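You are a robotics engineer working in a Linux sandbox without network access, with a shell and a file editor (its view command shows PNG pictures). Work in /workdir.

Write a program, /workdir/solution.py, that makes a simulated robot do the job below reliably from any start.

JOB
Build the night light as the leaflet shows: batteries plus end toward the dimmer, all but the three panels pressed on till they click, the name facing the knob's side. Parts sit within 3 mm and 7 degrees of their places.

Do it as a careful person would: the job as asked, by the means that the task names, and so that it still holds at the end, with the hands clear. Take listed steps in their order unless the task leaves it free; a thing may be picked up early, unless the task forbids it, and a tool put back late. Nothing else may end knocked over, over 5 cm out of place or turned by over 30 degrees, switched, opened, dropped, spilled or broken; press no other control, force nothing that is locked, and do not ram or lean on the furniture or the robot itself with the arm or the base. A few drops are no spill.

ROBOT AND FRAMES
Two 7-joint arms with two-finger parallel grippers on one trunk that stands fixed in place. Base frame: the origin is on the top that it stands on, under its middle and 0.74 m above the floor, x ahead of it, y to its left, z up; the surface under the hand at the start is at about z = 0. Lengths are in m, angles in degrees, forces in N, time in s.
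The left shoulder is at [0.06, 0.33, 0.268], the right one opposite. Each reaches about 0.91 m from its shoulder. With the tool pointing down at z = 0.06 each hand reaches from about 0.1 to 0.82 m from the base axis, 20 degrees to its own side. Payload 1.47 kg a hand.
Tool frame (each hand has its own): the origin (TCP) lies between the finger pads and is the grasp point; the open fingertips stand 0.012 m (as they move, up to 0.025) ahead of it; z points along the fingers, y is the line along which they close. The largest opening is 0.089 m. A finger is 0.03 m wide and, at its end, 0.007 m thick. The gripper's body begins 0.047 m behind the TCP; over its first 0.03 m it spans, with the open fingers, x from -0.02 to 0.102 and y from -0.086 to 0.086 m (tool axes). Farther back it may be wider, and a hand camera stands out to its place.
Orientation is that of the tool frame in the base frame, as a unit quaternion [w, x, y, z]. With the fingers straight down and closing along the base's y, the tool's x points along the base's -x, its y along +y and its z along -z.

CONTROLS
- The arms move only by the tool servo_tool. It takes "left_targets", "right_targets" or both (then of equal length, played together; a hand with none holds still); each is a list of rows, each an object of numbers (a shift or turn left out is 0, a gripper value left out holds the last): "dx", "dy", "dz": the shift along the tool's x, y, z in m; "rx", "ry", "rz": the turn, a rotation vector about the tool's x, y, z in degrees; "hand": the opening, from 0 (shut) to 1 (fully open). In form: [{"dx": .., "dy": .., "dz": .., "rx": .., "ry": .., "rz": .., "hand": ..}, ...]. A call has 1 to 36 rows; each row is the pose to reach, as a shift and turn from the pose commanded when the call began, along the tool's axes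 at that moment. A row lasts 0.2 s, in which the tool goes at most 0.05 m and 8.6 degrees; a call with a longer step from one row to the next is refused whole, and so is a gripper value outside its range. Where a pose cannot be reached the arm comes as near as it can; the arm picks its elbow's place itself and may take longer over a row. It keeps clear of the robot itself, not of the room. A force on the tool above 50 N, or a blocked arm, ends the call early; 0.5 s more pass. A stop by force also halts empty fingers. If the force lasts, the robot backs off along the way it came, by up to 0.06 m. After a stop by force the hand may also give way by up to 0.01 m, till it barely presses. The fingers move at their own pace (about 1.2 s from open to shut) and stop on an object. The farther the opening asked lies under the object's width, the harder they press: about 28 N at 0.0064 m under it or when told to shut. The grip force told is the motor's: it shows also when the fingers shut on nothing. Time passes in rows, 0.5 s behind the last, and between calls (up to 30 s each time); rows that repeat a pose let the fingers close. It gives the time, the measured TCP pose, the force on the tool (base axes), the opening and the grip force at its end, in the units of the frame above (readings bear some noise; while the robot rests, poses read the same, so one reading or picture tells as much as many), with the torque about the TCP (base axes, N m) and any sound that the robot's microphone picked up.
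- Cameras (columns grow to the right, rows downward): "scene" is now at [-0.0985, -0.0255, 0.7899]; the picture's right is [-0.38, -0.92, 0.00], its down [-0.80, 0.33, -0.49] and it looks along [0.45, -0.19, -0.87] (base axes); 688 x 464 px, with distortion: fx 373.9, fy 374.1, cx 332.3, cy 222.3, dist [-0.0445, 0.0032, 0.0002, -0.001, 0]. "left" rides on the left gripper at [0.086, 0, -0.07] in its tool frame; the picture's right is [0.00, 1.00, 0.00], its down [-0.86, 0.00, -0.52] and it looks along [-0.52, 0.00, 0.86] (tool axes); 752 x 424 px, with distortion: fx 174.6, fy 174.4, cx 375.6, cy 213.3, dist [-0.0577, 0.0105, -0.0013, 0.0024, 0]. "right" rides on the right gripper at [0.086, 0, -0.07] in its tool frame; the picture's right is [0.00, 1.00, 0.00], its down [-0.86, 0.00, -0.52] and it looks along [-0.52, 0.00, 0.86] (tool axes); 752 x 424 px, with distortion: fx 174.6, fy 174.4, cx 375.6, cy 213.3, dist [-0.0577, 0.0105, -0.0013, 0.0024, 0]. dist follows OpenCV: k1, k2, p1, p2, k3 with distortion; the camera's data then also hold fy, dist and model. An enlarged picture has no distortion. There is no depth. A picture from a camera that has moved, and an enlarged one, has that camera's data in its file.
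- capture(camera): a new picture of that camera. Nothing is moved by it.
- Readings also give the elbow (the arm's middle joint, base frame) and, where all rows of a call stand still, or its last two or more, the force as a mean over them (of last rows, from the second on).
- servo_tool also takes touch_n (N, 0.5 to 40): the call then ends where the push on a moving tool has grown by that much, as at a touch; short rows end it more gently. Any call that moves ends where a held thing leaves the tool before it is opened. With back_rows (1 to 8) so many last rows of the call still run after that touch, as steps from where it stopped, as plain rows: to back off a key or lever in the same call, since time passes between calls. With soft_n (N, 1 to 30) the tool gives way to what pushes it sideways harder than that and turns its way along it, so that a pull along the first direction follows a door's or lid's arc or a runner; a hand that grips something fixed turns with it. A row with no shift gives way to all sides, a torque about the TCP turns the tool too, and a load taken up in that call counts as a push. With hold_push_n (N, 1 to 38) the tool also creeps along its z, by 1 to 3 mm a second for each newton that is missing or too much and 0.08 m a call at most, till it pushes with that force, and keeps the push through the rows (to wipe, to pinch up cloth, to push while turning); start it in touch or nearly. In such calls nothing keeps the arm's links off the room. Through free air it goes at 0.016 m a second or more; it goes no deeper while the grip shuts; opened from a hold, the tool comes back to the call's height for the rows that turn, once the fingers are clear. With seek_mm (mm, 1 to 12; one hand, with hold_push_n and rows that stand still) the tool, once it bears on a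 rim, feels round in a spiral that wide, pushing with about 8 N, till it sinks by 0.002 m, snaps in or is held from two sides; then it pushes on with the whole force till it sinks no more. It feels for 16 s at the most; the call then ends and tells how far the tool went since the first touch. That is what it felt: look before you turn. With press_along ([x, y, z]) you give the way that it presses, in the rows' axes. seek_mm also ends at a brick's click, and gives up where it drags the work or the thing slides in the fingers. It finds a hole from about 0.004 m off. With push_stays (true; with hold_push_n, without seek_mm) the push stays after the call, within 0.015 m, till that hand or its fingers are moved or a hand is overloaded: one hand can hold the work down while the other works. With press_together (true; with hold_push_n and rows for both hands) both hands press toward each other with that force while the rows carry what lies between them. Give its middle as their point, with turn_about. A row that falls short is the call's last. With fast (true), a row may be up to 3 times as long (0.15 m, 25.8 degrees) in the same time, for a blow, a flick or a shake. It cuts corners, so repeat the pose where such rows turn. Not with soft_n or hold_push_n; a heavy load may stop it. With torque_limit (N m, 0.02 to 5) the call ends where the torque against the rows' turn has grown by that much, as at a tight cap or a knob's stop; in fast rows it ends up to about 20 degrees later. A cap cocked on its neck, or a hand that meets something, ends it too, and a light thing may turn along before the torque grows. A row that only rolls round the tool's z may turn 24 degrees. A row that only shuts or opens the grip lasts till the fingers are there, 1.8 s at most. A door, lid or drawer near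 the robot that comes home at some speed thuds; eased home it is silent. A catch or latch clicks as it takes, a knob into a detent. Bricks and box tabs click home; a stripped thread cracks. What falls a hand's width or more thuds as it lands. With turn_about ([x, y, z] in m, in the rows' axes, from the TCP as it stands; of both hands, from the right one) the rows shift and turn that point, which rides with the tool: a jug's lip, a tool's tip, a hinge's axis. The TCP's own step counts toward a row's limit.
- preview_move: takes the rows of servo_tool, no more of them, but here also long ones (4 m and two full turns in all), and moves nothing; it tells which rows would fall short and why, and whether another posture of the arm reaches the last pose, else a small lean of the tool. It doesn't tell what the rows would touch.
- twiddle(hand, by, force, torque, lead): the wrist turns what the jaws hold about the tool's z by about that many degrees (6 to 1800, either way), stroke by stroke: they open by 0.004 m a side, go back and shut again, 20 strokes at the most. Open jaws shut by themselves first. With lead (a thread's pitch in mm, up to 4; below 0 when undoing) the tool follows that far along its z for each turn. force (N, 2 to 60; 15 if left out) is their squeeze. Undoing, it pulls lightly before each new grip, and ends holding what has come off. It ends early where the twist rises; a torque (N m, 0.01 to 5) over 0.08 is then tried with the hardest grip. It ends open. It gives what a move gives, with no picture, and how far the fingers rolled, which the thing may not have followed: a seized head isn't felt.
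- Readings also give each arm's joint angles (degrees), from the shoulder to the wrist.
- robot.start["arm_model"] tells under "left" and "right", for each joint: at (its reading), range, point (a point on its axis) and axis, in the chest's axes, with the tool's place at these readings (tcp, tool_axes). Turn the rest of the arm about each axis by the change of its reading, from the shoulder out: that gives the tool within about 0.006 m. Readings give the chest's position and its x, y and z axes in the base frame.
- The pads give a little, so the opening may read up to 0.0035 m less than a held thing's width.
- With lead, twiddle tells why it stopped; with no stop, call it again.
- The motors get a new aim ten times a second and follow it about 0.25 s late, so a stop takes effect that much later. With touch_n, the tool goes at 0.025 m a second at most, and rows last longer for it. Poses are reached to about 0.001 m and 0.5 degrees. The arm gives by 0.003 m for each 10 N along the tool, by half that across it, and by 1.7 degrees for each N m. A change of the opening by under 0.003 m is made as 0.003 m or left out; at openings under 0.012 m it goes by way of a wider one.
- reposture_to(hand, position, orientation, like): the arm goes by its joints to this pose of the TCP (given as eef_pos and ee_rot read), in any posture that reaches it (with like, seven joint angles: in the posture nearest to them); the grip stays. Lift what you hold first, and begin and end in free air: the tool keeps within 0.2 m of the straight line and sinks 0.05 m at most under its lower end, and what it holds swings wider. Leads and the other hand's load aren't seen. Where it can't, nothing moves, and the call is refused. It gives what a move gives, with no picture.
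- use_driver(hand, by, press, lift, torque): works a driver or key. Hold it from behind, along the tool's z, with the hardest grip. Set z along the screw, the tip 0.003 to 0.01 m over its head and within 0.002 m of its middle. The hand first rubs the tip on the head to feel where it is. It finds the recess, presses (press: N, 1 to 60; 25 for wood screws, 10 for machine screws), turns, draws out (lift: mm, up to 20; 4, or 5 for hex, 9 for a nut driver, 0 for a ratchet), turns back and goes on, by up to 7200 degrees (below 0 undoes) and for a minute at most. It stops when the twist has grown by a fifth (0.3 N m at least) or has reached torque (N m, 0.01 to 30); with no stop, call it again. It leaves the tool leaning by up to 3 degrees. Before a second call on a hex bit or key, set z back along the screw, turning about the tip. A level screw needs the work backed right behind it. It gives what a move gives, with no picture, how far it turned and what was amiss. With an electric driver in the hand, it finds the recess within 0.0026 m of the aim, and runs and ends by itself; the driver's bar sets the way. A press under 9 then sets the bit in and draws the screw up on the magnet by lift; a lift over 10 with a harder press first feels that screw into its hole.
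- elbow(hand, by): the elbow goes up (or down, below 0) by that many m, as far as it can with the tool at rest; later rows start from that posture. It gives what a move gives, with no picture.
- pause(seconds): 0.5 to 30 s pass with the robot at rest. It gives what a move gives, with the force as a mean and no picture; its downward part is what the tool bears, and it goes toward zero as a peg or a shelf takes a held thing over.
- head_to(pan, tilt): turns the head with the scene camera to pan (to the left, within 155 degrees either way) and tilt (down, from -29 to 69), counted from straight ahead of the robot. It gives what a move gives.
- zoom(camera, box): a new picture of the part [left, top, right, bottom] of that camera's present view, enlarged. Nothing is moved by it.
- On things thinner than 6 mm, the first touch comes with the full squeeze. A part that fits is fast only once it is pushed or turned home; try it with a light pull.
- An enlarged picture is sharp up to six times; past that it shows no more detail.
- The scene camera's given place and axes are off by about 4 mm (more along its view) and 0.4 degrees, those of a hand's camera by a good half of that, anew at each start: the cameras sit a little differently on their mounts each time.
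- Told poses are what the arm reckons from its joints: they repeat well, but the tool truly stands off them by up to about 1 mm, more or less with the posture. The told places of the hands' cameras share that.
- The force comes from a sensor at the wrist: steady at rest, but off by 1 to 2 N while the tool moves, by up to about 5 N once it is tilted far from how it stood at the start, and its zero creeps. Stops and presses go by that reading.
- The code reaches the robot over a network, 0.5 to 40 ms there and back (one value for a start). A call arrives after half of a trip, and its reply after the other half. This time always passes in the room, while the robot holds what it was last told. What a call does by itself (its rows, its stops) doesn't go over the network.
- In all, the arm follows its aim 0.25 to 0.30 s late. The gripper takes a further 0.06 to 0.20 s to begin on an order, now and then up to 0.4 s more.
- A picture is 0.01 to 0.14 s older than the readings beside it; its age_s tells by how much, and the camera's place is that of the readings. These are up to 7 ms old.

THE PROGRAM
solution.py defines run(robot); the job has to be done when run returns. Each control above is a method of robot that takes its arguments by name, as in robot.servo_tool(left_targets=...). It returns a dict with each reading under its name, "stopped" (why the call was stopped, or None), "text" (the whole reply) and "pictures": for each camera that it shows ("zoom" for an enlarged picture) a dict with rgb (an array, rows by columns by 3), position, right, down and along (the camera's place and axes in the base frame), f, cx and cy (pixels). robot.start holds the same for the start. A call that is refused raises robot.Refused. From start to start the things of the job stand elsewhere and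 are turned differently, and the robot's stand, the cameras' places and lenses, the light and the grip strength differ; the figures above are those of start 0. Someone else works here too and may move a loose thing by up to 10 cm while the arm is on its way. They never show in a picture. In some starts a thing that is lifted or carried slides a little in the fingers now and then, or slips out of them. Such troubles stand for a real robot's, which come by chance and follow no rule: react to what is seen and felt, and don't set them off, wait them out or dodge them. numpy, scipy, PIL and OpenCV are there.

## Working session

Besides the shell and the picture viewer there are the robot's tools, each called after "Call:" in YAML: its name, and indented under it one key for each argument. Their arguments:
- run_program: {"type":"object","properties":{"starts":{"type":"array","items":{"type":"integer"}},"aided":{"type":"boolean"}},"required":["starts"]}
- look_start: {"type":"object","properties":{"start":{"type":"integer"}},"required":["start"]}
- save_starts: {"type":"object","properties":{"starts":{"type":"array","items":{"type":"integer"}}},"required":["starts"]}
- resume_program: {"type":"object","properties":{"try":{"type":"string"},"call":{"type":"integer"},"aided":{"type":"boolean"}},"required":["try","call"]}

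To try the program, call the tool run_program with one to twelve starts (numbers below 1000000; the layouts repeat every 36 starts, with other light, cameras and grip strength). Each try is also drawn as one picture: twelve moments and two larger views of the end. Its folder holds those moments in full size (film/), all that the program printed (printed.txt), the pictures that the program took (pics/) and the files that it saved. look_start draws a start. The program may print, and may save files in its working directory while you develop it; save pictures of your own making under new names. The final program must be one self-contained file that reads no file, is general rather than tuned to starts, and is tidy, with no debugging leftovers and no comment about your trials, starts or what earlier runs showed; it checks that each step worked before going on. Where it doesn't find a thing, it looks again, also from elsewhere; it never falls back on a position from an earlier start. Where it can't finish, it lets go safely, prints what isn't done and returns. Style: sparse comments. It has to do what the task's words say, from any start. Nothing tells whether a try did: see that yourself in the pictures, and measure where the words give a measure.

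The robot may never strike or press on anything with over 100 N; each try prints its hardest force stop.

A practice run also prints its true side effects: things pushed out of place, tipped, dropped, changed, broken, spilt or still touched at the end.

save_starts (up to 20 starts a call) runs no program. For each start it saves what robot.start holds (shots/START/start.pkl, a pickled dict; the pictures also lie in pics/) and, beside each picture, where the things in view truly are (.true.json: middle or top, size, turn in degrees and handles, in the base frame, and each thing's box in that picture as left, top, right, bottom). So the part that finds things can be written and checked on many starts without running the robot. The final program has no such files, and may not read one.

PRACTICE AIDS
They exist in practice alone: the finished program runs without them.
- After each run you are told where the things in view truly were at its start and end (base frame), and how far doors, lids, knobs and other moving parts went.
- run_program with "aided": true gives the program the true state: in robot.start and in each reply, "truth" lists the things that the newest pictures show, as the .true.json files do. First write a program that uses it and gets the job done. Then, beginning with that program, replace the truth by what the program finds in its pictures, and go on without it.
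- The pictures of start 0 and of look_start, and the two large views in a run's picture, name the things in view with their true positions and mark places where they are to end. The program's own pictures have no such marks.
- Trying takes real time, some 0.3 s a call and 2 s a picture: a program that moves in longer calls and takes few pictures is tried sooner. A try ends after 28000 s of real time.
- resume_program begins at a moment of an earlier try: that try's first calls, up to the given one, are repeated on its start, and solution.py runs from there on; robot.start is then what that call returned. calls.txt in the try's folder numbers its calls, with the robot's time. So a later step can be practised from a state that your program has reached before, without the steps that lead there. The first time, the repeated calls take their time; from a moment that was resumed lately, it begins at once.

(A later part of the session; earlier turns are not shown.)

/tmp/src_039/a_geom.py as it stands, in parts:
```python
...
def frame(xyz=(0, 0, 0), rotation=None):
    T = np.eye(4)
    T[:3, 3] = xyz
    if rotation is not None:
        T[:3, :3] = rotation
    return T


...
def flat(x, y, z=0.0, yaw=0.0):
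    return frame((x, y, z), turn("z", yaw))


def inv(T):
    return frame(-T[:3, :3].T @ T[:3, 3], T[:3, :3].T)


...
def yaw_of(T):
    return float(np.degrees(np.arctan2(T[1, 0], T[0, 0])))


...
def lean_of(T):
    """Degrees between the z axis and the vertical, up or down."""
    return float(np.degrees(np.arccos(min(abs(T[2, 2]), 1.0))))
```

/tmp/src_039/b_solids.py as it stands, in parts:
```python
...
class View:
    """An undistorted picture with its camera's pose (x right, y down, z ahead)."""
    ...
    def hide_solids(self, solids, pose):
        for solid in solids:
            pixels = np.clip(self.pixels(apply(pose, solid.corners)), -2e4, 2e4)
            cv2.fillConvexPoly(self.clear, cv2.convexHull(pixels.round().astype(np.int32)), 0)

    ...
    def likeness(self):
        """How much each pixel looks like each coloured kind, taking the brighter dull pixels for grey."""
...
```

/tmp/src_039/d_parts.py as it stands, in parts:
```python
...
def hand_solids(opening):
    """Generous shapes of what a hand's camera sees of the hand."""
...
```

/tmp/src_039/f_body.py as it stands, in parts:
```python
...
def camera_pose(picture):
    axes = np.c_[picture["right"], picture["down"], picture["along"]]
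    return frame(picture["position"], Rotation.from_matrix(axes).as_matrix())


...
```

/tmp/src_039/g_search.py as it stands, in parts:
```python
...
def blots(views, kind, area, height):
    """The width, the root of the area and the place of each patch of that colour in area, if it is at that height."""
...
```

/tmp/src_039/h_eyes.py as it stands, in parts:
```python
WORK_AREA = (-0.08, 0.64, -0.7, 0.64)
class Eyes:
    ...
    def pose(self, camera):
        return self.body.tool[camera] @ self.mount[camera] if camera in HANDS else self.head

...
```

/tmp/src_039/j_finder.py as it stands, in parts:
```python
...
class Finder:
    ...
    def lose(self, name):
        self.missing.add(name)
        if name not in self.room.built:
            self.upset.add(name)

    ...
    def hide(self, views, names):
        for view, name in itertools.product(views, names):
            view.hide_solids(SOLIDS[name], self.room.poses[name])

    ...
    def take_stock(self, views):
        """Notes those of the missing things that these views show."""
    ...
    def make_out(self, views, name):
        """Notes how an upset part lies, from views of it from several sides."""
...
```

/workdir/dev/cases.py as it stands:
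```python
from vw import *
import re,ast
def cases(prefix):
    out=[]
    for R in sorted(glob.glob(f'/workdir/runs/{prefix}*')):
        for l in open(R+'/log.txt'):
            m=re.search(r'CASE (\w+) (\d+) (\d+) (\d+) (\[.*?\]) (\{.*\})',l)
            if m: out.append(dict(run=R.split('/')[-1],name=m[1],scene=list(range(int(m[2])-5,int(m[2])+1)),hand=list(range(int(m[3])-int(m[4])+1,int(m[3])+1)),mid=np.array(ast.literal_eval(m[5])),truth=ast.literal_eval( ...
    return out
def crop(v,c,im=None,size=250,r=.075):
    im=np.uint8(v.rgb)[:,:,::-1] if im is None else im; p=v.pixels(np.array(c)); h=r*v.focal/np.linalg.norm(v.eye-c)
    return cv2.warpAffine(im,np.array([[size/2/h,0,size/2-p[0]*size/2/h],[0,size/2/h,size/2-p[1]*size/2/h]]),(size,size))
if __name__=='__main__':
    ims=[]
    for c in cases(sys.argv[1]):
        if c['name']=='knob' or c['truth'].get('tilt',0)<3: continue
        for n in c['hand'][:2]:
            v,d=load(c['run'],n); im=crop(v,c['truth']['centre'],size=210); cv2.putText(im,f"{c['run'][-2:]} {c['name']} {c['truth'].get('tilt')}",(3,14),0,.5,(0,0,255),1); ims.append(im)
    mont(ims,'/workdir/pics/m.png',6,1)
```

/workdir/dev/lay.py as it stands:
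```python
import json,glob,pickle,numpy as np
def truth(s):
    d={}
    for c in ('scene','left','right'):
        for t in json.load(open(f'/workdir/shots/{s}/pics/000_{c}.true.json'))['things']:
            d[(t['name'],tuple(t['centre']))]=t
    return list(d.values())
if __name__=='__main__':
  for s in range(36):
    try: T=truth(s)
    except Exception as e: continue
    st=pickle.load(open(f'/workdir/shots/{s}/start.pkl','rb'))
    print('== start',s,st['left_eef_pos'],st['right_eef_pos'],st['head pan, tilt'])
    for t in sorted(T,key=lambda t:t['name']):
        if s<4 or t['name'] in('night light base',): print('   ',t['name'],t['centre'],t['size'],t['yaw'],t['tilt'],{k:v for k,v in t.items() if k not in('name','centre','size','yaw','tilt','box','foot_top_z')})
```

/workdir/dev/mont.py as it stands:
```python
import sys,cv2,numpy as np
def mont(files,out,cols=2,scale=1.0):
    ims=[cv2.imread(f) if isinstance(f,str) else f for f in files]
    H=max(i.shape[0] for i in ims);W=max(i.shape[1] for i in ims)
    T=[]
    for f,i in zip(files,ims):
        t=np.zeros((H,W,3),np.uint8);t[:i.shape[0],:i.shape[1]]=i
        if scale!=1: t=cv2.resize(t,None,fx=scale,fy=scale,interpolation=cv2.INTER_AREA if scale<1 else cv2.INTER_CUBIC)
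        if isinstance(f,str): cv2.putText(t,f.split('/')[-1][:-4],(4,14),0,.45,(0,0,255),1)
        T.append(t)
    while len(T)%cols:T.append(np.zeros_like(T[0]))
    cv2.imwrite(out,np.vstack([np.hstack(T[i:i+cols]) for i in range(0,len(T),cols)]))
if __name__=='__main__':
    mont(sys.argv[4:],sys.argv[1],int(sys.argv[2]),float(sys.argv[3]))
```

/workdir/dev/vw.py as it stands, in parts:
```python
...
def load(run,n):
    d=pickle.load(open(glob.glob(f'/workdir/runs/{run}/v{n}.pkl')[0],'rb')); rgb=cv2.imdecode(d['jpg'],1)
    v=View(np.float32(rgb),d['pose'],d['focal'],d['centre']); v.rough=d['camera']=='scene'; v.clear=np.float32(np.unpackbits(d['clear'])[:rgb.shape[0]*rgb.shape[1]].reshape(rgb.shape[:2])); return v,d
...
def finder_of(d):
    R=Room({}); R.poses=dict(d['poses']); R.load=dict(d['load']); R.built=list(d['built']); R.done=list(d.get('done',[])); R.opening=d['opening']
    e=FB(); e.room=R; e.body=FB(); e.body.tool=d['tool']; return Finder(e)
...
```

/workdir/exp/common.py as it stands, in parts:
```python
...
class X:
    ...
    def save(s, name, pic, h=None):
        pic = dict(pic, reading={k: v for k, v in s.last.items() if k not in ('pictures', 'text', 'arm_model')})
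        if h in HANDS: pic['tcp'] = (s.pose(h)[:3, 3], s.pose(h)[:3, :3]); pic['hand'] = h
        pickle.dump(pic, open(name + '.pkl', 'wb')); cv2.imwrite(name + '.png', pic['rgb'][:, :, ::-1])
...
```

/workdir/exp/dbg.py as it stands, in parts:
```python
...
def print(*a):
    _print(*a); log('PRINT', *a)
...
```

```bash
cd /workdir && python3 - <<'E'
from PIL import Image, ImageDraw
names=['1008','1013','1017','1042','1047','1051','1070','1077','1082','1089','1108','1132','1141','1160','1164']
ims=[Image.open(f'runs/040_start300/pics/{n}_zoom.png').convert('RGB') for n in names]
W=440;H=250
sheet=Image.new('RGB',(W*3,H*5))
for i,(n,im) in enumerate(zip(names,ims)):
    im.thumbnail((W,H)); ImageDraw.Draw(im).text((4,4),n,fill=(255,0,0)); sheet.paste(im,(i%3*W,i//3*H))
sheet.save('pics/s300c.png')
E
cat src/g_search.py
```

```text
# ---------------------------------------------------------------- finding things in pictures

def marks(kind, inside, outside, place=np.eye(4)):
    """Points in mm that should, and that should not, look like kind; each set weighs one in all."""
    return [(kind, point, sign / len(points)) for points, sign in ((inside, 1), (outside, -1))
            for point in apply(place, np.reshape(points, (-1, 3)) * MM)]


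def patch(kind, length, width, z, x=0.0, y=0.0, rim=7.0):
    along = x + np.linspace(-1, 1, int(length / 25) + 3) * (length / 2 - 4)
    across = y + np.linspace(-1, 1, int(width / 20) + 1 + (width > 20)) * (width / 2 - 4) * (width > 20)
    outside = [(a, y + side * (width / 2 + rim), z) for a in along for side in (-1, 1)]
    outside += [(x + side * (length / 2 + rim), b, z) for b in across for side in (-1, 1)] * 2
    return marks(kind, [(a, b, z) for a in along for b in across], outside)


def on_face(points):
    return [(u, v, 0) for u, v in points]


def leaflet_marks():
    blank = on_face([(-150, 235), (-150, 160), (-50, 160), (50, 160), (150, 155), (145, 110), (145, 30), (50, 22),
                     (-185, 105), (-115, 95), (90, 115), (50, 240), (140, 245)])
    wood = on_face([(120, 215), (145, 210), (170, 203), (115, 68), (140, 66), (165, 66), (20, 68), (45, 62),
                    (70, 54), (-180, 45), (-150, 28), (-125, 40)])
    black = on_face([(-180, 201), (-165, 198), (-150, 194), (-138, 189), (-120, 186)])
    sky = on_face([(-48, 94), (-55, 80), (53, 102), (53, 85)])
    found = marks("wood", wood, blank, SHEET) * 2 + marks("black", black, blank, SHEET) + marks("sky", sky, blank, SHEET)
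    return [(kind, point, weight / 4) for kind, point, weight in found]


def panel_marks(kind, height, radius):
    inside = [(0, 20), (0, 34), *circle(0, height, 0.45 * radius, 5, 90)]
    outside = [(-radius - 6, 20), (radius + 6, 20), *circle(0, height, radius + 7, 5, -20, 220)]
    return marks(kind, on_face(inside), on_face(outside), UPRIGHT)


MARKS = {
    "base": patch("black", 196, 58, 8), "cover": patch("wood", 196, 58, 34, rim=12),
    "stand": patch("wood", 260, 50, 14, rim=10), "board": patch("wood", 90, 100, 6),
    **dict.fromkeys(CELLS, patch("cell", 34.6, 14, 8, x=-7.1, rim=5)),
    "strip": marks("led", [(14 * i, 0, 13.6) for i in range(-5, 6)],
                   [(14 * i, y, 13.6) for i, y in ((-6, 0), (6, 0), *itertools.product((-4, 0, 4), (-1, 1)))
                    for y in [12 * y]]),
    "star": panel_marks("pink", 56, 22), "moon": panel_marks("yellow", 59, 23), "name": panel_marks("sky", 74, 36),
    "leaflet": leaflet_marks(),
}


def candidates(views, name, area, rest=np.eye(4), yaws=range(0, 360, 5), count=4):
    """The likeliest poses, with their merits, of a thing that rests somewhere in area (x0, x1, y0, y1)."""
    step = 0.004 if name == "leaflet" else 0.002
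    probes = [(kind, apply(rest, point), weight) for kind, point, weight in MARKS[name]]
    pad = int(max(np.hypot(*point[:2]) for _, point, _ in probes) / step) + 2
    xs, ys = np.arange(area[0], area[1], step), np.arange(area[2], area[3], step)
    grid = np.stack(np.meshgrid(np.arange(-pad, len(xs) + pad) * step + xs[0],
                                np.arange(-pad, len(ys) + pad) * step + ys[0], [0.0], indexing="ij"), -1)[:, :, 0]

    @functools.cache
    def level(kind, z):
        total, seen = 0.0, 1e-6
        for view in views:
            pixels = view.pixels(grid + z * UP)
            clear = view.sample(pixels, view.clear)
            total, seen = total + clear * view.sample(pixels, view.likeness[kind]), seen + clear
        return cv2.dilate(total / seen, None, iterations=int(kind == "led"))

    best, best_yaw = np.full((len(xs), len(ys)), -1.0), np.zeros((len(xs), len(ys)))
    for yaw in yaws:
        merit, spin = np.zeros(best.shape, np.float32), turn("z", yaw)
        for kind, point, weight in probes:
            i, j = pad + np.round((spin @ point)[:2] / step).astype(int)
            merit += np.float32(weight) * level(kind, round(point[2] / step) * step)[i:i + len(xs), j:j + len(ys)]
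        merit = cv2.GaussianBlur(merit, (0, 0), 1.0)
        best_yaw[merit > best] = yaw
        best = np.maximum(best, merit)
    found = []
    for _ in range(count):
        i, j = np.unravel_index(best.argmax(), best.shape)
        found.append((best[i, j], flat(xs[i], ys[j], 0, best_yaw[i, j]) @ rest))
        best[max(i - 10, 0):i + 11, max(j - 10, 0):j + 11] = -1
    return found


def colour_of(name):
    return KINDS[PLAIN.get(name, SOLIDS[name])[0].kind]


def tumbled(views, name, point, random, count=80):
    """Likely poses of a part that lies any way near point, by how its shape covers its colour in all views."""
    solids, (middle, half) = PLAIN.get(name, SOLIDS[name]), BULK[name][0]
    maps = [view.likeness[colour_of(name)] * view.clear for view in views]

    def colour(points):
        return np.mean([view.sample(view.pixels(points), image) for view, image in zip(views, maps)], 0)

    near = random.uniform(-1, 1, (9000, 3)) * (half + 0.014) * (1, name in PLAIN, 1)
    out = np.min([np.max(apply(middle, near) @ solid.normals.T - solid.offsets, 1) for solid in solids], 0)
    rim = 0.007 if name == "strip" else 0.003
    probes = np.vstack([near[(out < 0) & (out > -0.004 if name in PLAIN else True)][:70],
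                        near[(out > rim) & (out < rim + 0.005)][:70]])
    cloud = random.uniform(np.r_[point[:2] - 0.14, 0], np.r_[point[:2] + 0.14, 0.11], (300, 400, 3))
    weights = np.float64(colour(cloud)).ravel() ** 8 + 1e-9
    places = random.choice(cloud.reshape(-1, 3), (20000, 1), p=weights / weights.sum())
    spins = Rotation.random(20000, random).as_matrix()[:, None]
    for scale in (1.4, 1, 1, 0.7, 0.7, 0.5, 0.5, 0.4, 0.3, 0.2, 0.15, 0.1, 0.1):
        points = probes @ np.swapaxes(spins, 2, 3) + places[:, :, None]
        inside, outside = np.moveaxis(colour(points.reshape(-1, 140, 3)).reshape(*places.shape[:2], 2, -1).mean(-1), -1, 0)
        merits = inside - (0.5 if name == "cover" else 1) * outside - 10 * np.maximum(-points[:, :, :70, 2].min(-1), 0)
        rows = np.argsort(-merits.max(1))[:count]
        best = rows, merits[rows].argmax(1)
        sway = np.r_[np.full(3, 0.005), 0.009 / np.maximum(np.hypot(np.roll(half, 1), np.roll(half, 2)), 0.03)]
        steps = random.normal(size=(count, 30, 6)) * sway * scale * (np.arange(30) > 0)[:, None]
        spins = spins[best][:, None] @ Rotation.from_rotvec(steps[..., 3:].reshape(-1, 3)).as_matrix().reshape(count, -1, 3, 3)
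        places = places[best][:, None] + steps[..., :3]
    corners, poses = np.vstack([solid.corners for solid in solids]), []
    for pose in (frame(place, spin) @ inv(middle) for place, spin in zip(places[:, 0], spins[:, 0])):
        if all(cdist(apply(pose, corners), apply(known, corners)).min(1).max() > 0.006 for known in poses):
            poses.append(pose)
    return poses[:16]


def blots(views, kind, area, height):
    """The width, the root of the area and the place of each patch of that colour in area, if it is at that height."""
    for view in views:
        _, _, boxes, middles = cv2.connectedComponentsWithStats(np.uint8(view.likeness[kind] > 0.5))
        rays = view.rays(middles)
        reaches = (view.eye[2] - height) / np.maximum(-rays[:, 2], 0.01)
        points = view.eye + reaches[:, None] * rays + 0.005 * rays * (1, 1, 0)
        sizes = np.c_[boxes[:, 2:4].max(1), np.sqrt(boxes[:, 4])] * (reaches * (rays @ view.pose[:3, 2]) / view.focal)[:, None]
        for (x, y, _), (width, size), shown in list(zip(points, sizes, view.shows(middles)))[1:]:
            if shown and area[0] < x < area[1] and area[2] < y < area[3]:
                yield width, size, flat(x, y)


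def find_table(views, step=0.005, reach=1.4):
    """The pose of the table top's middle, from where its four edges show. Its x points to the back wall."""
    offsets = np.arange(-reach, reach, step)
    grid = np.stack(np.meshgrid(offsets, offsets, [0.0], indexing="ij"), -1)[:, :, 0]
    slopes, seen = 0.0, 0.3
    for view in views:
        pixels = view.pixels(grid)
        light = cv2.GaussianBlur(np.log(view.sample(pixels, view.smooth).sum(-1) + 60), (0, 0), 1.0)
        clear = cv2.erode(np.float32(view.shows(pixels)), np.ones((7, 7)))[..., None]
        slope = np.stack(np.gradient(light), -1)
        slopes, seen = slopes + clear * slope / (np.linalg.norm(slope, axis=-1, keepdims=True) + 0.02), seen + clear
    slopes, (deep, wide) = np.float32(slopes / seen), np.round(TABLE_SIZE / 2 / step).astype(int)
    options = []
    for yaw in np.arange(-60, 60.1, 1.0):
        spin = turn("z", yaw)
        rows, columns = np.moveaxis(np.float32((grid @ spin.T + reach)[..., :2] / step), -1, 0)
        ahead, left = np.moveaxis(cv2.remap(slopes, columns, rows, cv2.INTER_LINEAR) @ spin[:2, :2], -1, 0)
        ahead, left = cv2.blur(ahead, (2 * wide + 1, 1)), cv2.blur(left, (1, 2 * deep + 1))
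        merit = np.roll(ahead, deep, 0) - np.roll(ahead, -deep, 0) + np.roll(left, wide, 1) - np.roll(left, -wide, 1)
        merit[np.any(np.abs(grid[..., :2]) > TABLE_SIZE / 2, -1)] = -1
        options.append((merit.max(), frame(spin @ grid.reshape(-1, 3)[merit.argmax()], spin)))
    return max(options, key=lambda option: option[0])[1]
```

View /workdir/pics/s300c.png

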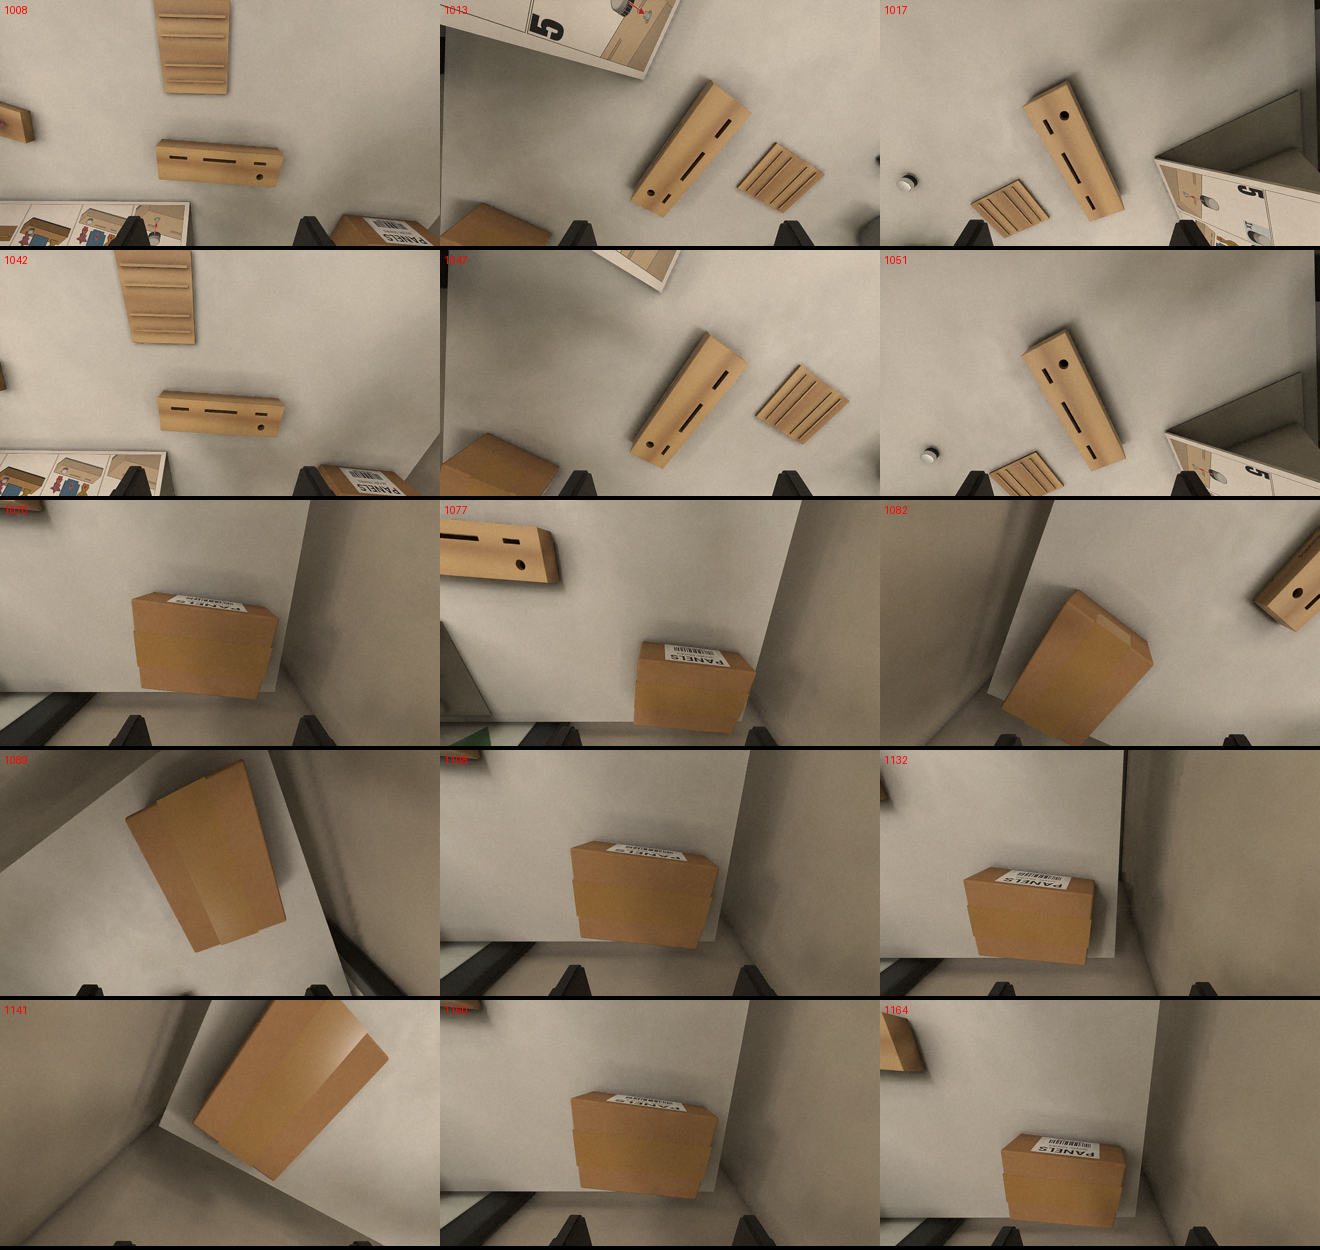

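```bash
cd /workdir/dev && cat env.py | head -30; cat t_glimpse.py | head -40; cat > t_300b.py <<'E'
from vw import *
import json, time
from PIL import Image
R='/workdir/runs/040_start300/pics/'
mount=frame((0.08575,0,-0.0704),Rotation.from_matrix(np.c_[(0,1,0),(-0.856,0,-0.517),(-0.517,0,0.856)]).as_matrix())
def pic(n,opening=0.089):
    j=json.load(open(R+f'{n}_zoom.json')); rgb=np.float32(Image.open(R+f'{n}_zoom.png').convert('RGB'))
    v=View(rgb,camera_pose(j),j['f'],(j['cx'],j['cy'])); v.tool=v.pose@inv(mount)
    if opening: v.hide_solids(hand_solids(opening),v.tool)
    else: v.rough=True
    return v
poses=dict(cover=flat(0.406,0.1,0,86),board=flat(0.25,0.018,0,-91),base=flat(0.098,-0.169,0,-105),stand=flat(0.305,-0.37,0,-109),leaflet=flat(0.591,-0.218,0,-90),knob=flat(.148,.145))
if __name__=='__main__':
  for trio in ((1008,1013,1017),(1042,1047,1051)):
    for seed in range(3):
        F=finder_of(dict(poses=poses,load=dict(left=None,right=None),built=['base'],opening={},tool={})); F.room.random=np.random.default_rng(seed); F.upset.add('cover')
        try: F.make_out([pic(n) for n in trio],'cover'); P=F.room.poses['cover']; print(trio,seed,P[:3,3].round(3),round(yaw_of(P)),round(lean_of(P)))
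        except Trouble as t: print(trio,seed,t)
E
OMP_NUM_THREADS=1 PYTHONPATH=.:$PYTHONPATH python3 t_300b.py
```

```text
import sys,glob,pickle,time,json; sys.path.insert(0,'/workdir/dev')
for _f in sorted(glob.glob('/workdir/src/*.py')): exec(compile(open(_f).read(),_f,'exec'))
from lay import truth
from mont import mont
np.set_printoptions(precision=2,suppress=True,linewidth=170)
NAMES={'night light base':'base','wooden cover':'cover','white light strip':'strip','dimmer knob':'knob','pink star panel':'star','yellow moon panel':'moon','blue name panel':'name','panel stand':'stand','battery board':'board','leaflet':'leaflet'}
def true_poses(T):
    P={}; cells=list(CELLS)
    for t in T:
        n=cells.pop(0) if t['name']=='battery' else NAMES.get(t['name'])
        if n: P[n]=flat(*t['centre'][:2],0.006 if n in CELLS else 0.005 if n in PANELS else 0,t['yaw'])
    return P
def start_of(s): return pickle.load(open(f'/workdir/shots/{s}/start.pkl','rb'))
def room_of(s):
    st=start_of(s); R=Room({h:Arm(st['arm_model'][h],np.array(st['chest position'])) for h in HANDS}); R.poses=true_poses(truth(s)); R.poses['table']=pickle.load(open('/workdir/dev/tables.pkl','rb'))[s]
    for h in HANDS: R.posture[h]=np.radians(st[h+'_joint angles']); R.opening[h]=.089
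    return R
from cases import *
from multiprocessing import Pool
def one(c):
    t0=time.time(); name=c['name']; S=[load(c['run'],n) for n in c['scene']]; d=S[0][1]; F=finder_of(d); L=[]; env.log=lambda *a,**k:L.append(' '.join(map(str,a[1:])).replace("'",'').replace(', ',','))
    F.room.random=np.random.default_rng(int(sys.argv[3]) if len(sys.argv)>3 else 0)
    F.room.poses[name]=flat(*(c["mid"][:2]+F.room.random.normal(size=2)*.07)); F.lose(name); F.take_stock([v for v,_ in S]); L.clear()
    e0=(F.room.poses[name][:2,3]-c['truth']['centre'][:2])*1e3 if name not in F.missing else np.full(2,999.)
    V=[load(c['run'],n)[0] for n in c['hand']]; F.room.poses[name]=flat(*c['mid'][:2])
    try: F.make_out(V,name)
    except Trouble as t: return f"{c['run'][-2:]} {name} g{np.linalg.norm(e0):.0f} FAIL n{len(V)} {L}",None
    P=F.room.poses[name]; e=(middle_of(name,P)-c['truth']['centre'])*1e3
    return f"{c['run'][-2:]} {name} n{len(V)} g{np.linalg.norm(e0):.0f} err {e.round(1)} tilt {np.degrees(np.arccos(np.clip(P[2,2],-1,1))):.0f}/{c['truth'].get('tilt')} yaw {wrap(yaw_of(P)-c['truth']['yaw']):.0f} {time.time()-t0:.0f}s "+(' '.join(l[:70] for l in L) if len(sys.argv)<=3 else ''),P
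if __name__=='__main__':
    C=[c for c in cases(sys.argv[1]) if c['name'] in sys.argv[2]]; R=Pool(2).map(one,C)
    for r in R: print(r[0])
    pickle.dump([(c,r[1]) for c,r in zip(C,R)],open(f'fallen{sys.argv[1]}.pkl','wb'))
   recognise cover 16 ['1.39/z36/t0', '1.39/z0/t0', '1.29/z3/t4', '1.28/z39/t4']
   right way [(0, 0), (40, 516), (479, 516), (0, 0)]
(1008, 1013, 1017) 0 [0.4  0.05 0.  ] 85 0
   recognise cover 16 ['1.39/z36/t0', '1.39/z0/t0']
   right way [(479, 516), (0, 0), (0, 0), (43, 516)]
(1008, 1013, 1017) 1 [0.4  0.05 0.  ] 85 0
   recognise cover 16 ['1.39/z36/t0', '1.39/z0/t0', '1.30/z3/t4', '1.29/z3/t4', '1.28/z39/t4']
   right way [(40, 516), (0, 0), (0, 0), (480, 516)]
(1008, 1013, 1017) 2 [0.4  0.05 0.  ] 85 0
   recognise cover 16 ['1.39/z39/t0', '1.39/z3/t0']
   right way [(0, 0), (55, 516), (509, 516), (0, 0)]
(1042, 1047, 1051) 0 [0.41 0.1  0.  ] 86 0
   recognise cover 16 ['1.39/z3/t0']
   right way [(509, 516), (0, 0), (0, 0), (55, 516)]
(1042, 1047, 1051) 1 [0.41 0.1  0.  ] 86 0
   recognise cover 16 ['1.39/z39/t0', '1.39/z3/t0', '1.31/z3/t4']
   right way [(56, 516), (0, 0), (0, 0), (509, 516)]
(1042, 1047, 1051) 2 [0.41 0.1  0.  ] 86 0
```

```bash
cd /workdir/dev && nproc && cat > t_300c.py <<'E'
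from t_300b import *
from multiprocessing import Pool
def one(seed):
    L=[]; env.log=lambda *a,**k:L.append(str(a[-1]))
    rng=np.random.default_rng(seed)
    P=dict(poses); P['cover']=frame(np.r_[rng.normal(size=2)*.015,0])@P['cover']
    F=finder_of(dict(poses=P,load=dict(left=None,right=None),built=['base'],opening={},tool={})); F.room.random=rng; F.upset.add('cover')
    V=[pic(n) for n in (1042,1047,1051)]
    for v in V: v.pose=frame(DZ)@v.pose
    try: F.make_out(V,'cover'); P=F.room.poses['cover']; return f'{P[:3,3].round(3)} {yaw_of(P):.0f} {lean_of(P):.0f} {L[0][:40]}'
    except Trouble as t: return f'FAIL {L}'
DZ=np.array([0,0,-0.003])
if __name__=='__main__':
    for r in Pool(2).map(one,range(20)): print(r)
E
OMP_NUM_THREADS=1 PYTHONPATH=.:$PYTHONPATH python3 t_300c.py
```

```text
2
[0.41 0.1  0.  ] 86 0 ['1.39/z36/t0', '1.39/z0/t0', '1.38/z0/t
[0.41 0.1  0.  ] 86 0 ['1.39/z36/t0', '1.39/z0/t0']
[0.41 0.1  0.  ] 86 0 ['1.39/z36/t0', '1.39/z0/t0']
[0.41 0.1  0.  ] 86 0 ['1.39/z36/t0', '1.39/z0/t0', '1.38/z0/t
[0.41 0.1  0.  ] 86 0 ['1.39/z36/t0', '1.39/z0/t0']
[0.41 0.1  0.  ] 86 0 ['1.39/z36/t0', '1.38/z0/t0']
[0.41 0.1  0.  ] 86 0 ['1.39/z36/t0', '1.39/z0/t0', '1.30/z36/
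[0.41 0.1  0.  ] 86 0 ['1.39/z36/t0', '1.39/z0/t0']
[0.41 0.1  0.  ] 86 0 ['1.39/z36/t0', '1.39/z0/t0']
[0.41 0.1  0.  ] 86 0 ['1.39/z36/t0', '1.39/z0/t0']
[0.41 0.1  0.  ] 86 0 ['1.39/z36/t0', '1.39/z0/t0']
[0.41 0.1  0.  ] 86 0 ['1.39/z36/t0', '1.39/z0/t0', '1.38/z0/t
[0.41 0.1  0.  ] 86 0 ['1.39/z36/t0', '1.39/z0/t0']
[0.41 0.1  0.  ] 86 0 ['1.39/z36/t0', '1.39/z0/t0']
[0.41 0.1  0.  ] 86 0 ['1.39/z36/t0', '1.39/z0/t0']
[0.41 0.1  0.  ] 86 0 ['1.39/z36/t0', '1.39/z0/t0']
[0.41 0.1  0.  ] 86 0 ['1.39/z36/t0', '1.39/z0/t0']
[0.41 0.1  0.  ] 86 0 ['1.39/z36/t0', '1.39/z0/t0']
[0.41 0.1  0.  ] 86 0 ['1.39/z36/t0', '1.39/z0/t0']
[0.41 0.1  0.  ] 86 0 ['1.39/z36/t0', '1.39/z0/t0']
```

```bash
cd /workdir/dev && cat > t_300d.py <<'E'
from t_300b import *
V=[pic(n,0) for n in range(1060,1066)]
F=finder_of(dict(poses=poses,load=dict(left=None,right=None),built=['base'],opening={},tool={})); F.lose('cover')
F.take_stock(V); print(F.missing,F.room.poses['cover'][:3,3])
for w,s,p in blots(V,'wood',WORK_AREA,0.01):
    if s>.007: print(round(w,3),round(s,3),p[:2,3])
ims=[]
for v in V:
    im=np.uint8(v.rgb*(.5+.5*v.clear[...,None]))[:,:,::-1].copy(); im[v.likeness['wood']>.5]=(0,255,0); ims.append(im)
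for n in (1042,1047,1051):
    v=pic(n); F.hide([v],['leaflet']); im=np.uint8(v.rgb*(.5+.5*v.clear[...,None]))[:,:,::-1].copy(); im[v.likeness['wood']>.5]=(0,255,0); ims.append(cv2.resize(im,(688,459)))
mont(ims,'/workdir/pics/m.png',3,.65)
E
OMP_NUM_THREADS=1 PYTHONPATH=.:$PYTHONPATH python3 t_300d.py; cat ../src/d_parts.py | sed -n 1,179p
```

```text
set() [0.41 0.11 0.  ]
0.207 0.117 [0.41 0.11]
0.237 0.161 [0.64 0.41]
0.07 0.048 [0.42 0.19]


# ---------------------------------------------------------------- the things of the job
# Each has its origin under its middle. On the base x points to the dimmer and -y to the knob's side.

CELL_PLACES, CELL_ROW, SLOT_ROW, DIMMER = (-60.1, 1.95), -11, 13, (68, -11)
SLOTS = {"moon": (-64, 27.4), "name": (0, 51.4), "star": (64, 19.4)}
CELLS, PANELS = ("first battery", "second battery"), ("star", "moon", "name")
GAUGED, ROUND = ("knob", *PANELS), (*CELLS, "knob")
ORDER = (*CELLS, "strip", "cover", "knob", *PANELS)
THINGS = ("base", "stand", "board", "cover", "strip", *PANELS, *CELLS, "knob")
LYING = frame((0, 0, 7 * MM), turn("y", 90))
UPRIGHT = frame(rotation=turn("x", 90))
TABLE_SIZE = np.array([0.85, 1.4])
SHEET = frame((0, -95 * MM, 2 * MM), turn("x", 62))


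def base_solids():
    solids = [block("black", 0, 0, 196, 58, 2.1, 6.45, pitch=3), block("black", 0, 0, 186, 48, 6, 12.65, edges=False)]
    for x in (-60, 60):
        solids += [post("skip", x, SLOT_ROW, 2.3, 12, 22.5, 12, edges=False)]
    for x in CELL_PLACES:
        for kind, dx in (("steel", -27.72), ("brass", 27.72)):
            solids += [block(kind, x + dx, CELL_ROW, 1.6, 9.6, 26.1, 26.4, pitch=1.5),
                       block("skip", x + dx, CELL_ROW, 1.7, 9.7, 12, 26.1, edges=False)]
        for dx, length, width in ((-9.53, 3, 0.9), (9.53, 3.3, 0.9), (9.53, 0.9, 3.3)):
            solids += [block("print", x + dx, CELL_ROW, length, width, 12.65, 12.7, pitch=1)]
        solids += [block("black", x + dx, CELL_ROW + dy, 6, 3, 12, 25, edges=False)
                   for dx in (-17.5, 17.5) for dy in (-8.9, 8.9)]
    return solids + [post("black", *DIMMER, 7.9, 12, 24.25, edges=False), post("steel", *DIMMER, 8.08, 24.25, 24.55),
                     post("skip", *DIMMER, 4.6, 24.55, 43.5, 12, edges=False),
                     post("skip", *DIMMER, 3.1, 43.5, 52, 12, edges=False)]


def cell_solids():
    return [post("cell", 0, 0, 7, -24.4, 10.25, 32, place=LYING), post("white", 0, 0, 7, 10.25, 24.4, 32, place=LYING),
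            post("skip", 0, 0, 2.5, 24.4, 25.7, 8, place=LYING, edges=False)]


def strip_solids():
    return [block("white", 0, 0, 156, 14, 0, 13.2)] + [
        block("led", 14 * i, 0, 4.35, 4.35, 13.2, 13.6, pitch=1.5) for i in range(-5, 6)] + [
        post("hole", x, 0, 2.5, -0.02, 0, 16) for x in (-60, 60)]


def cover_solids():
    return [block("wood", 0, 0, 196, 58, 0, 36, pitch=3), post("hole", *DIMMER, 5.6, 36, 36.02)] + [
        block("hole", x, SLOT_ROW, length, 5, 36, 36.02, pitch=1.5) for x, length in SLOTS.values()]


def knob_solids():
    return [post("black", 0, 0, 10.7, 0, 8, 36, pitch=1.5), post("steel", 0, 0, 10.5, 8, 17, 36)]


def panel_solids(kind, slot, outlines):
    tab = rectangle(0.7 - slot / 2, slot / 2 - 0.7, 0, 12)
    return [Solid(kind, outline, -2, 2, UPRIGHT) for outline in [tab, *outlines]]


def star_outlines():
    inner, outer = circle(0, 56, 11.85, 5, 54), circle(0, 56, 24.7, 5, 90)
    return [[(-12.8, 12), (12.8, 12), (6.6, 39), (-6.6, 39)], rectangle(-6.6, 6.6, 39, 50), inner] + [
        [inner[i], outer[i], inner[(i + 1) % 5]] for i in range(5)]


SOLIDS = {
    "base": base_solids(), **dict.fromkeys(CELLS, cell_solids()), "strip": strip_solids(),
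    "cover": cover_solids(), "knob": knob_solids(),
    "star": panel_solids("pink", SLOTS["star"][1], star_outlines()),
    "name": panel_solids("sky", SLOTS["name"][1], [[(-35.7, 12), (35.7, 12), *circle(0, 74.2, 35.7, 19, 0, 180)]]),
    "moon": panel_solids("yellow", SLOTS["moon"][1], [[(-17, 12), (17, 12), (8.5, 38), (-8.5, 38)], circle(0, 59.1, 22.85, 32)]),
    "stand": [block("wood", 0, 0, 260, 50, 0, 16.5, pitch=4)],
    "board": [block("wood", 0, 0, 90, 100, 0, 6, pitch=4)],
    "leaflet": [block("skip", 0, 148.5, 420, 297, -2, 0, place=SHEET, edges=False)], "table": [],
}


# The bare shapes by which the two long parts are seen when they are not the right way up.
PLAIN = {"cover": SOLIDS["cover"][:1], "strip": [block("metal", 0, 0, 156, 14, 0, 13.2)]}


def finger_solids(opening):
    """The pad, core and outer step of both fingers in the tool frame; the links behind them are skipped."""
    half, tip = opening / 2 / MM, tip_lead(opening) / MM
    pieces = (("black", -14.5, 13.26, 0, 2.3, -35.6, -0.9), ("black", -13.5, 15.7, 2.2, 7.02, -37, -1.9),
              ("black", -8, 7.63, 6, 13.98, -37, -10.9), ("skip", -19, 19, 4, 45, -70, -35),
              ("skip", -19, 19, -4, 5, -70, -34))
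    return [Solid(kind, rectangle(x0, x1, *sorted((side * (half + y0), side * (half + y1)))), tip + z0, tip + z1,
                  pitch=1.5, edges=kind != "skip") for side in (-1, 1) for kind, x0, x1, y0, y1, z0, z1 in pieces]


def hand_solids(opening):
    """Generous shapes of what a hand's camera sees of the hand."""
    half, tip = opening / 2 / MM, tip_lead(opening) / MM
    pieces = ((-16, 16.5, -0.3, 8, tip - 39, tip), (-9, 9, 0, 15, tip - 39, tip - 9.5),
              (-20, 20, 2, 23, tip - 50, tip - 29), (-20, 20, -half / 2 + 2, 52, -70, tip - 47))
    return [block("skip", 0, 0, 46, 130, -80, -43, edges=False)] + [
        Solid("skip", rectangle(x0, x1, *sorted((side * (half + y0), side * (half + y1)))), z0, z1, edges=False)
        for side in (-1, 1) for x0, x1, y0, y1, z0, z1 in pieces]


def box(length, width, z0, z1, x=0, y=0, place=np.eye(4)):
    """A box given in mm, as the pose of its middle and its half sizes."""
    return place @ frame(np.array([x, y, (z0 + z1) / 2]) * MM), np.array([length, width, z1 - z0]) / 2 * MM


SHAFT = box(9, 9, 0, 52, *DIMMER)
# The table's boxes are the two walls of its corner and the room kept for what stands in its far corners.
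BULK = {
    "base": [box(196, 58, 0, 13), box(16, 16, 0, 25, *DIMMER), SHAFT, *(box(5, 5, 0, 22.5, x, SLOT_ROW) for x in (-60, 60)),
             *(box(14, 21, 0, 25.5, x + dx, CELL_ROW) for x in CELL_PLACES for dx in (-21.5, 21.5))],
    **dict.fromkeys(CELLS, [box(51, 14, 0, 14)]),
    "strip": [box(156, 14, 0, 13.2)], "cover": [box(196, 58, 0, 36)], "knob": [box(21, 21, 0, 17)],
    "star": [box(48, 4, 0, 81)], "name": [box(72, 4, 0, 110)], "moon": [box(46, 4, 0, 82)],
    "stand": [box(260, 50, 0, 17)], "board": [box(90, 100, 0, 6)],
    "leaflet": [box(420, 297, -40, 0, y=148.5, place=SHEET), box(420, 60, 0, 265, y=70)],
    "table": [box(1000, 4000, -740, 2500, x=925), box(4000, 1000, -740, 2500, y=1270),
              box(230, 260, 0, 130, 310, 570), box(230, 260, 0, 170, 310, -570)],
}


def seat(x, y, z):
    return frame(np.array([x, y, z]) * MM)


SEATS = {
    "base": seat(0, 0, 0),
    **{name: seat(x, CELL_ROW, 17) for name, x in zip(CELLS, CELL_PLACES)},
    "strip": seat(0, SLOT_ROW, 17.2), "cover": seat(0, 0, 8), "knob": seat(*DIMMER, 45),
    **{name: seat(SLOTS[name][0], SLOT_ROW, 32) for name in PANELS},
}


def tipped(degrees, height):
    return frame((0, 0, height * MM), turn("x", degrees))


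def resting(name, *turns):
    """Poses in which a part that is turned like that lies on the table, with its middle over the origin."""
    middle, half = BULK[name][0]
    return [frame(np.abs(spin[2]) @ half * UP, spin) @ inv(middle) for spin in itertools.starmap(turn, turns)]


# How each thing stands when it is laid out or has landed well, and roughly how else the small ones may fall.
STANDING = {**dict.fromkeys(SOLIDS, [tipped(0, 0)]), **dict.fromkeys(CELLS, [tipped(0, 6), tipped(0, 0)]),
            **dict.fromkeys(PANELS, [tipped(0, 5)]), "knob": [tipped(0, 0), tipped(0, 16.5), tipped(0, 44)]}
FALLEN = {**dict.fromkeys(CELLS, [tipped(0, 12), tipped(0, 22)]), "knob": [tipped(90, 11), tipped(90, 55), tipped(180, 17)]}
# How a part can be set on the table, in stages that lead to its seat: a long part is turned over by way of its end.
RESTS = {
    **{name: [resting(name, ("x", 0))] for name in CELLS},
    **{name: [resting(name, ("x", 90), ("x", -90))] for name in PANELS},
    **{name: [resting(name, ("x", 0)), resting(name, ("y", 90), ("y", -90)), resting(name, ("x", 90), ("x", -90), ("x", 180))]
       for name in PLAIN},
    "knob": [resting("knob", ("x", degrees)) for degrees in (0, 90, 180)],
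}


def middle_of(name, pose):
    return (pose @ BULK[name][0][0])[:3, 3]


def corners_of(name, pose, margin=0.0):
    signs = np.array(list(itertools.product((-1, 1), repeat=3)))
    return np.vstack([apply(pose @ place, signs * (half + margin)) for place, half in BULK[name]])


def lowest(solids, pose):
    return min(apply(pose, solid.corners)[:, 2].min() for solid in solids)


def stands(name, pose):
    return pose[2, 2] > 0.9999 and any(abs(pose[2, 3] - rest[2, 3]) < 0.5 * MM for rest in STANDING[name])


def holder_of(name, pose):
    """The board or stand that the part is in, if any."""
    if not stands(name, pose) or pose[2, 3] < MM:
        return None
    return "board" if name in CELLS else "stand" if name in PANELS else None
```

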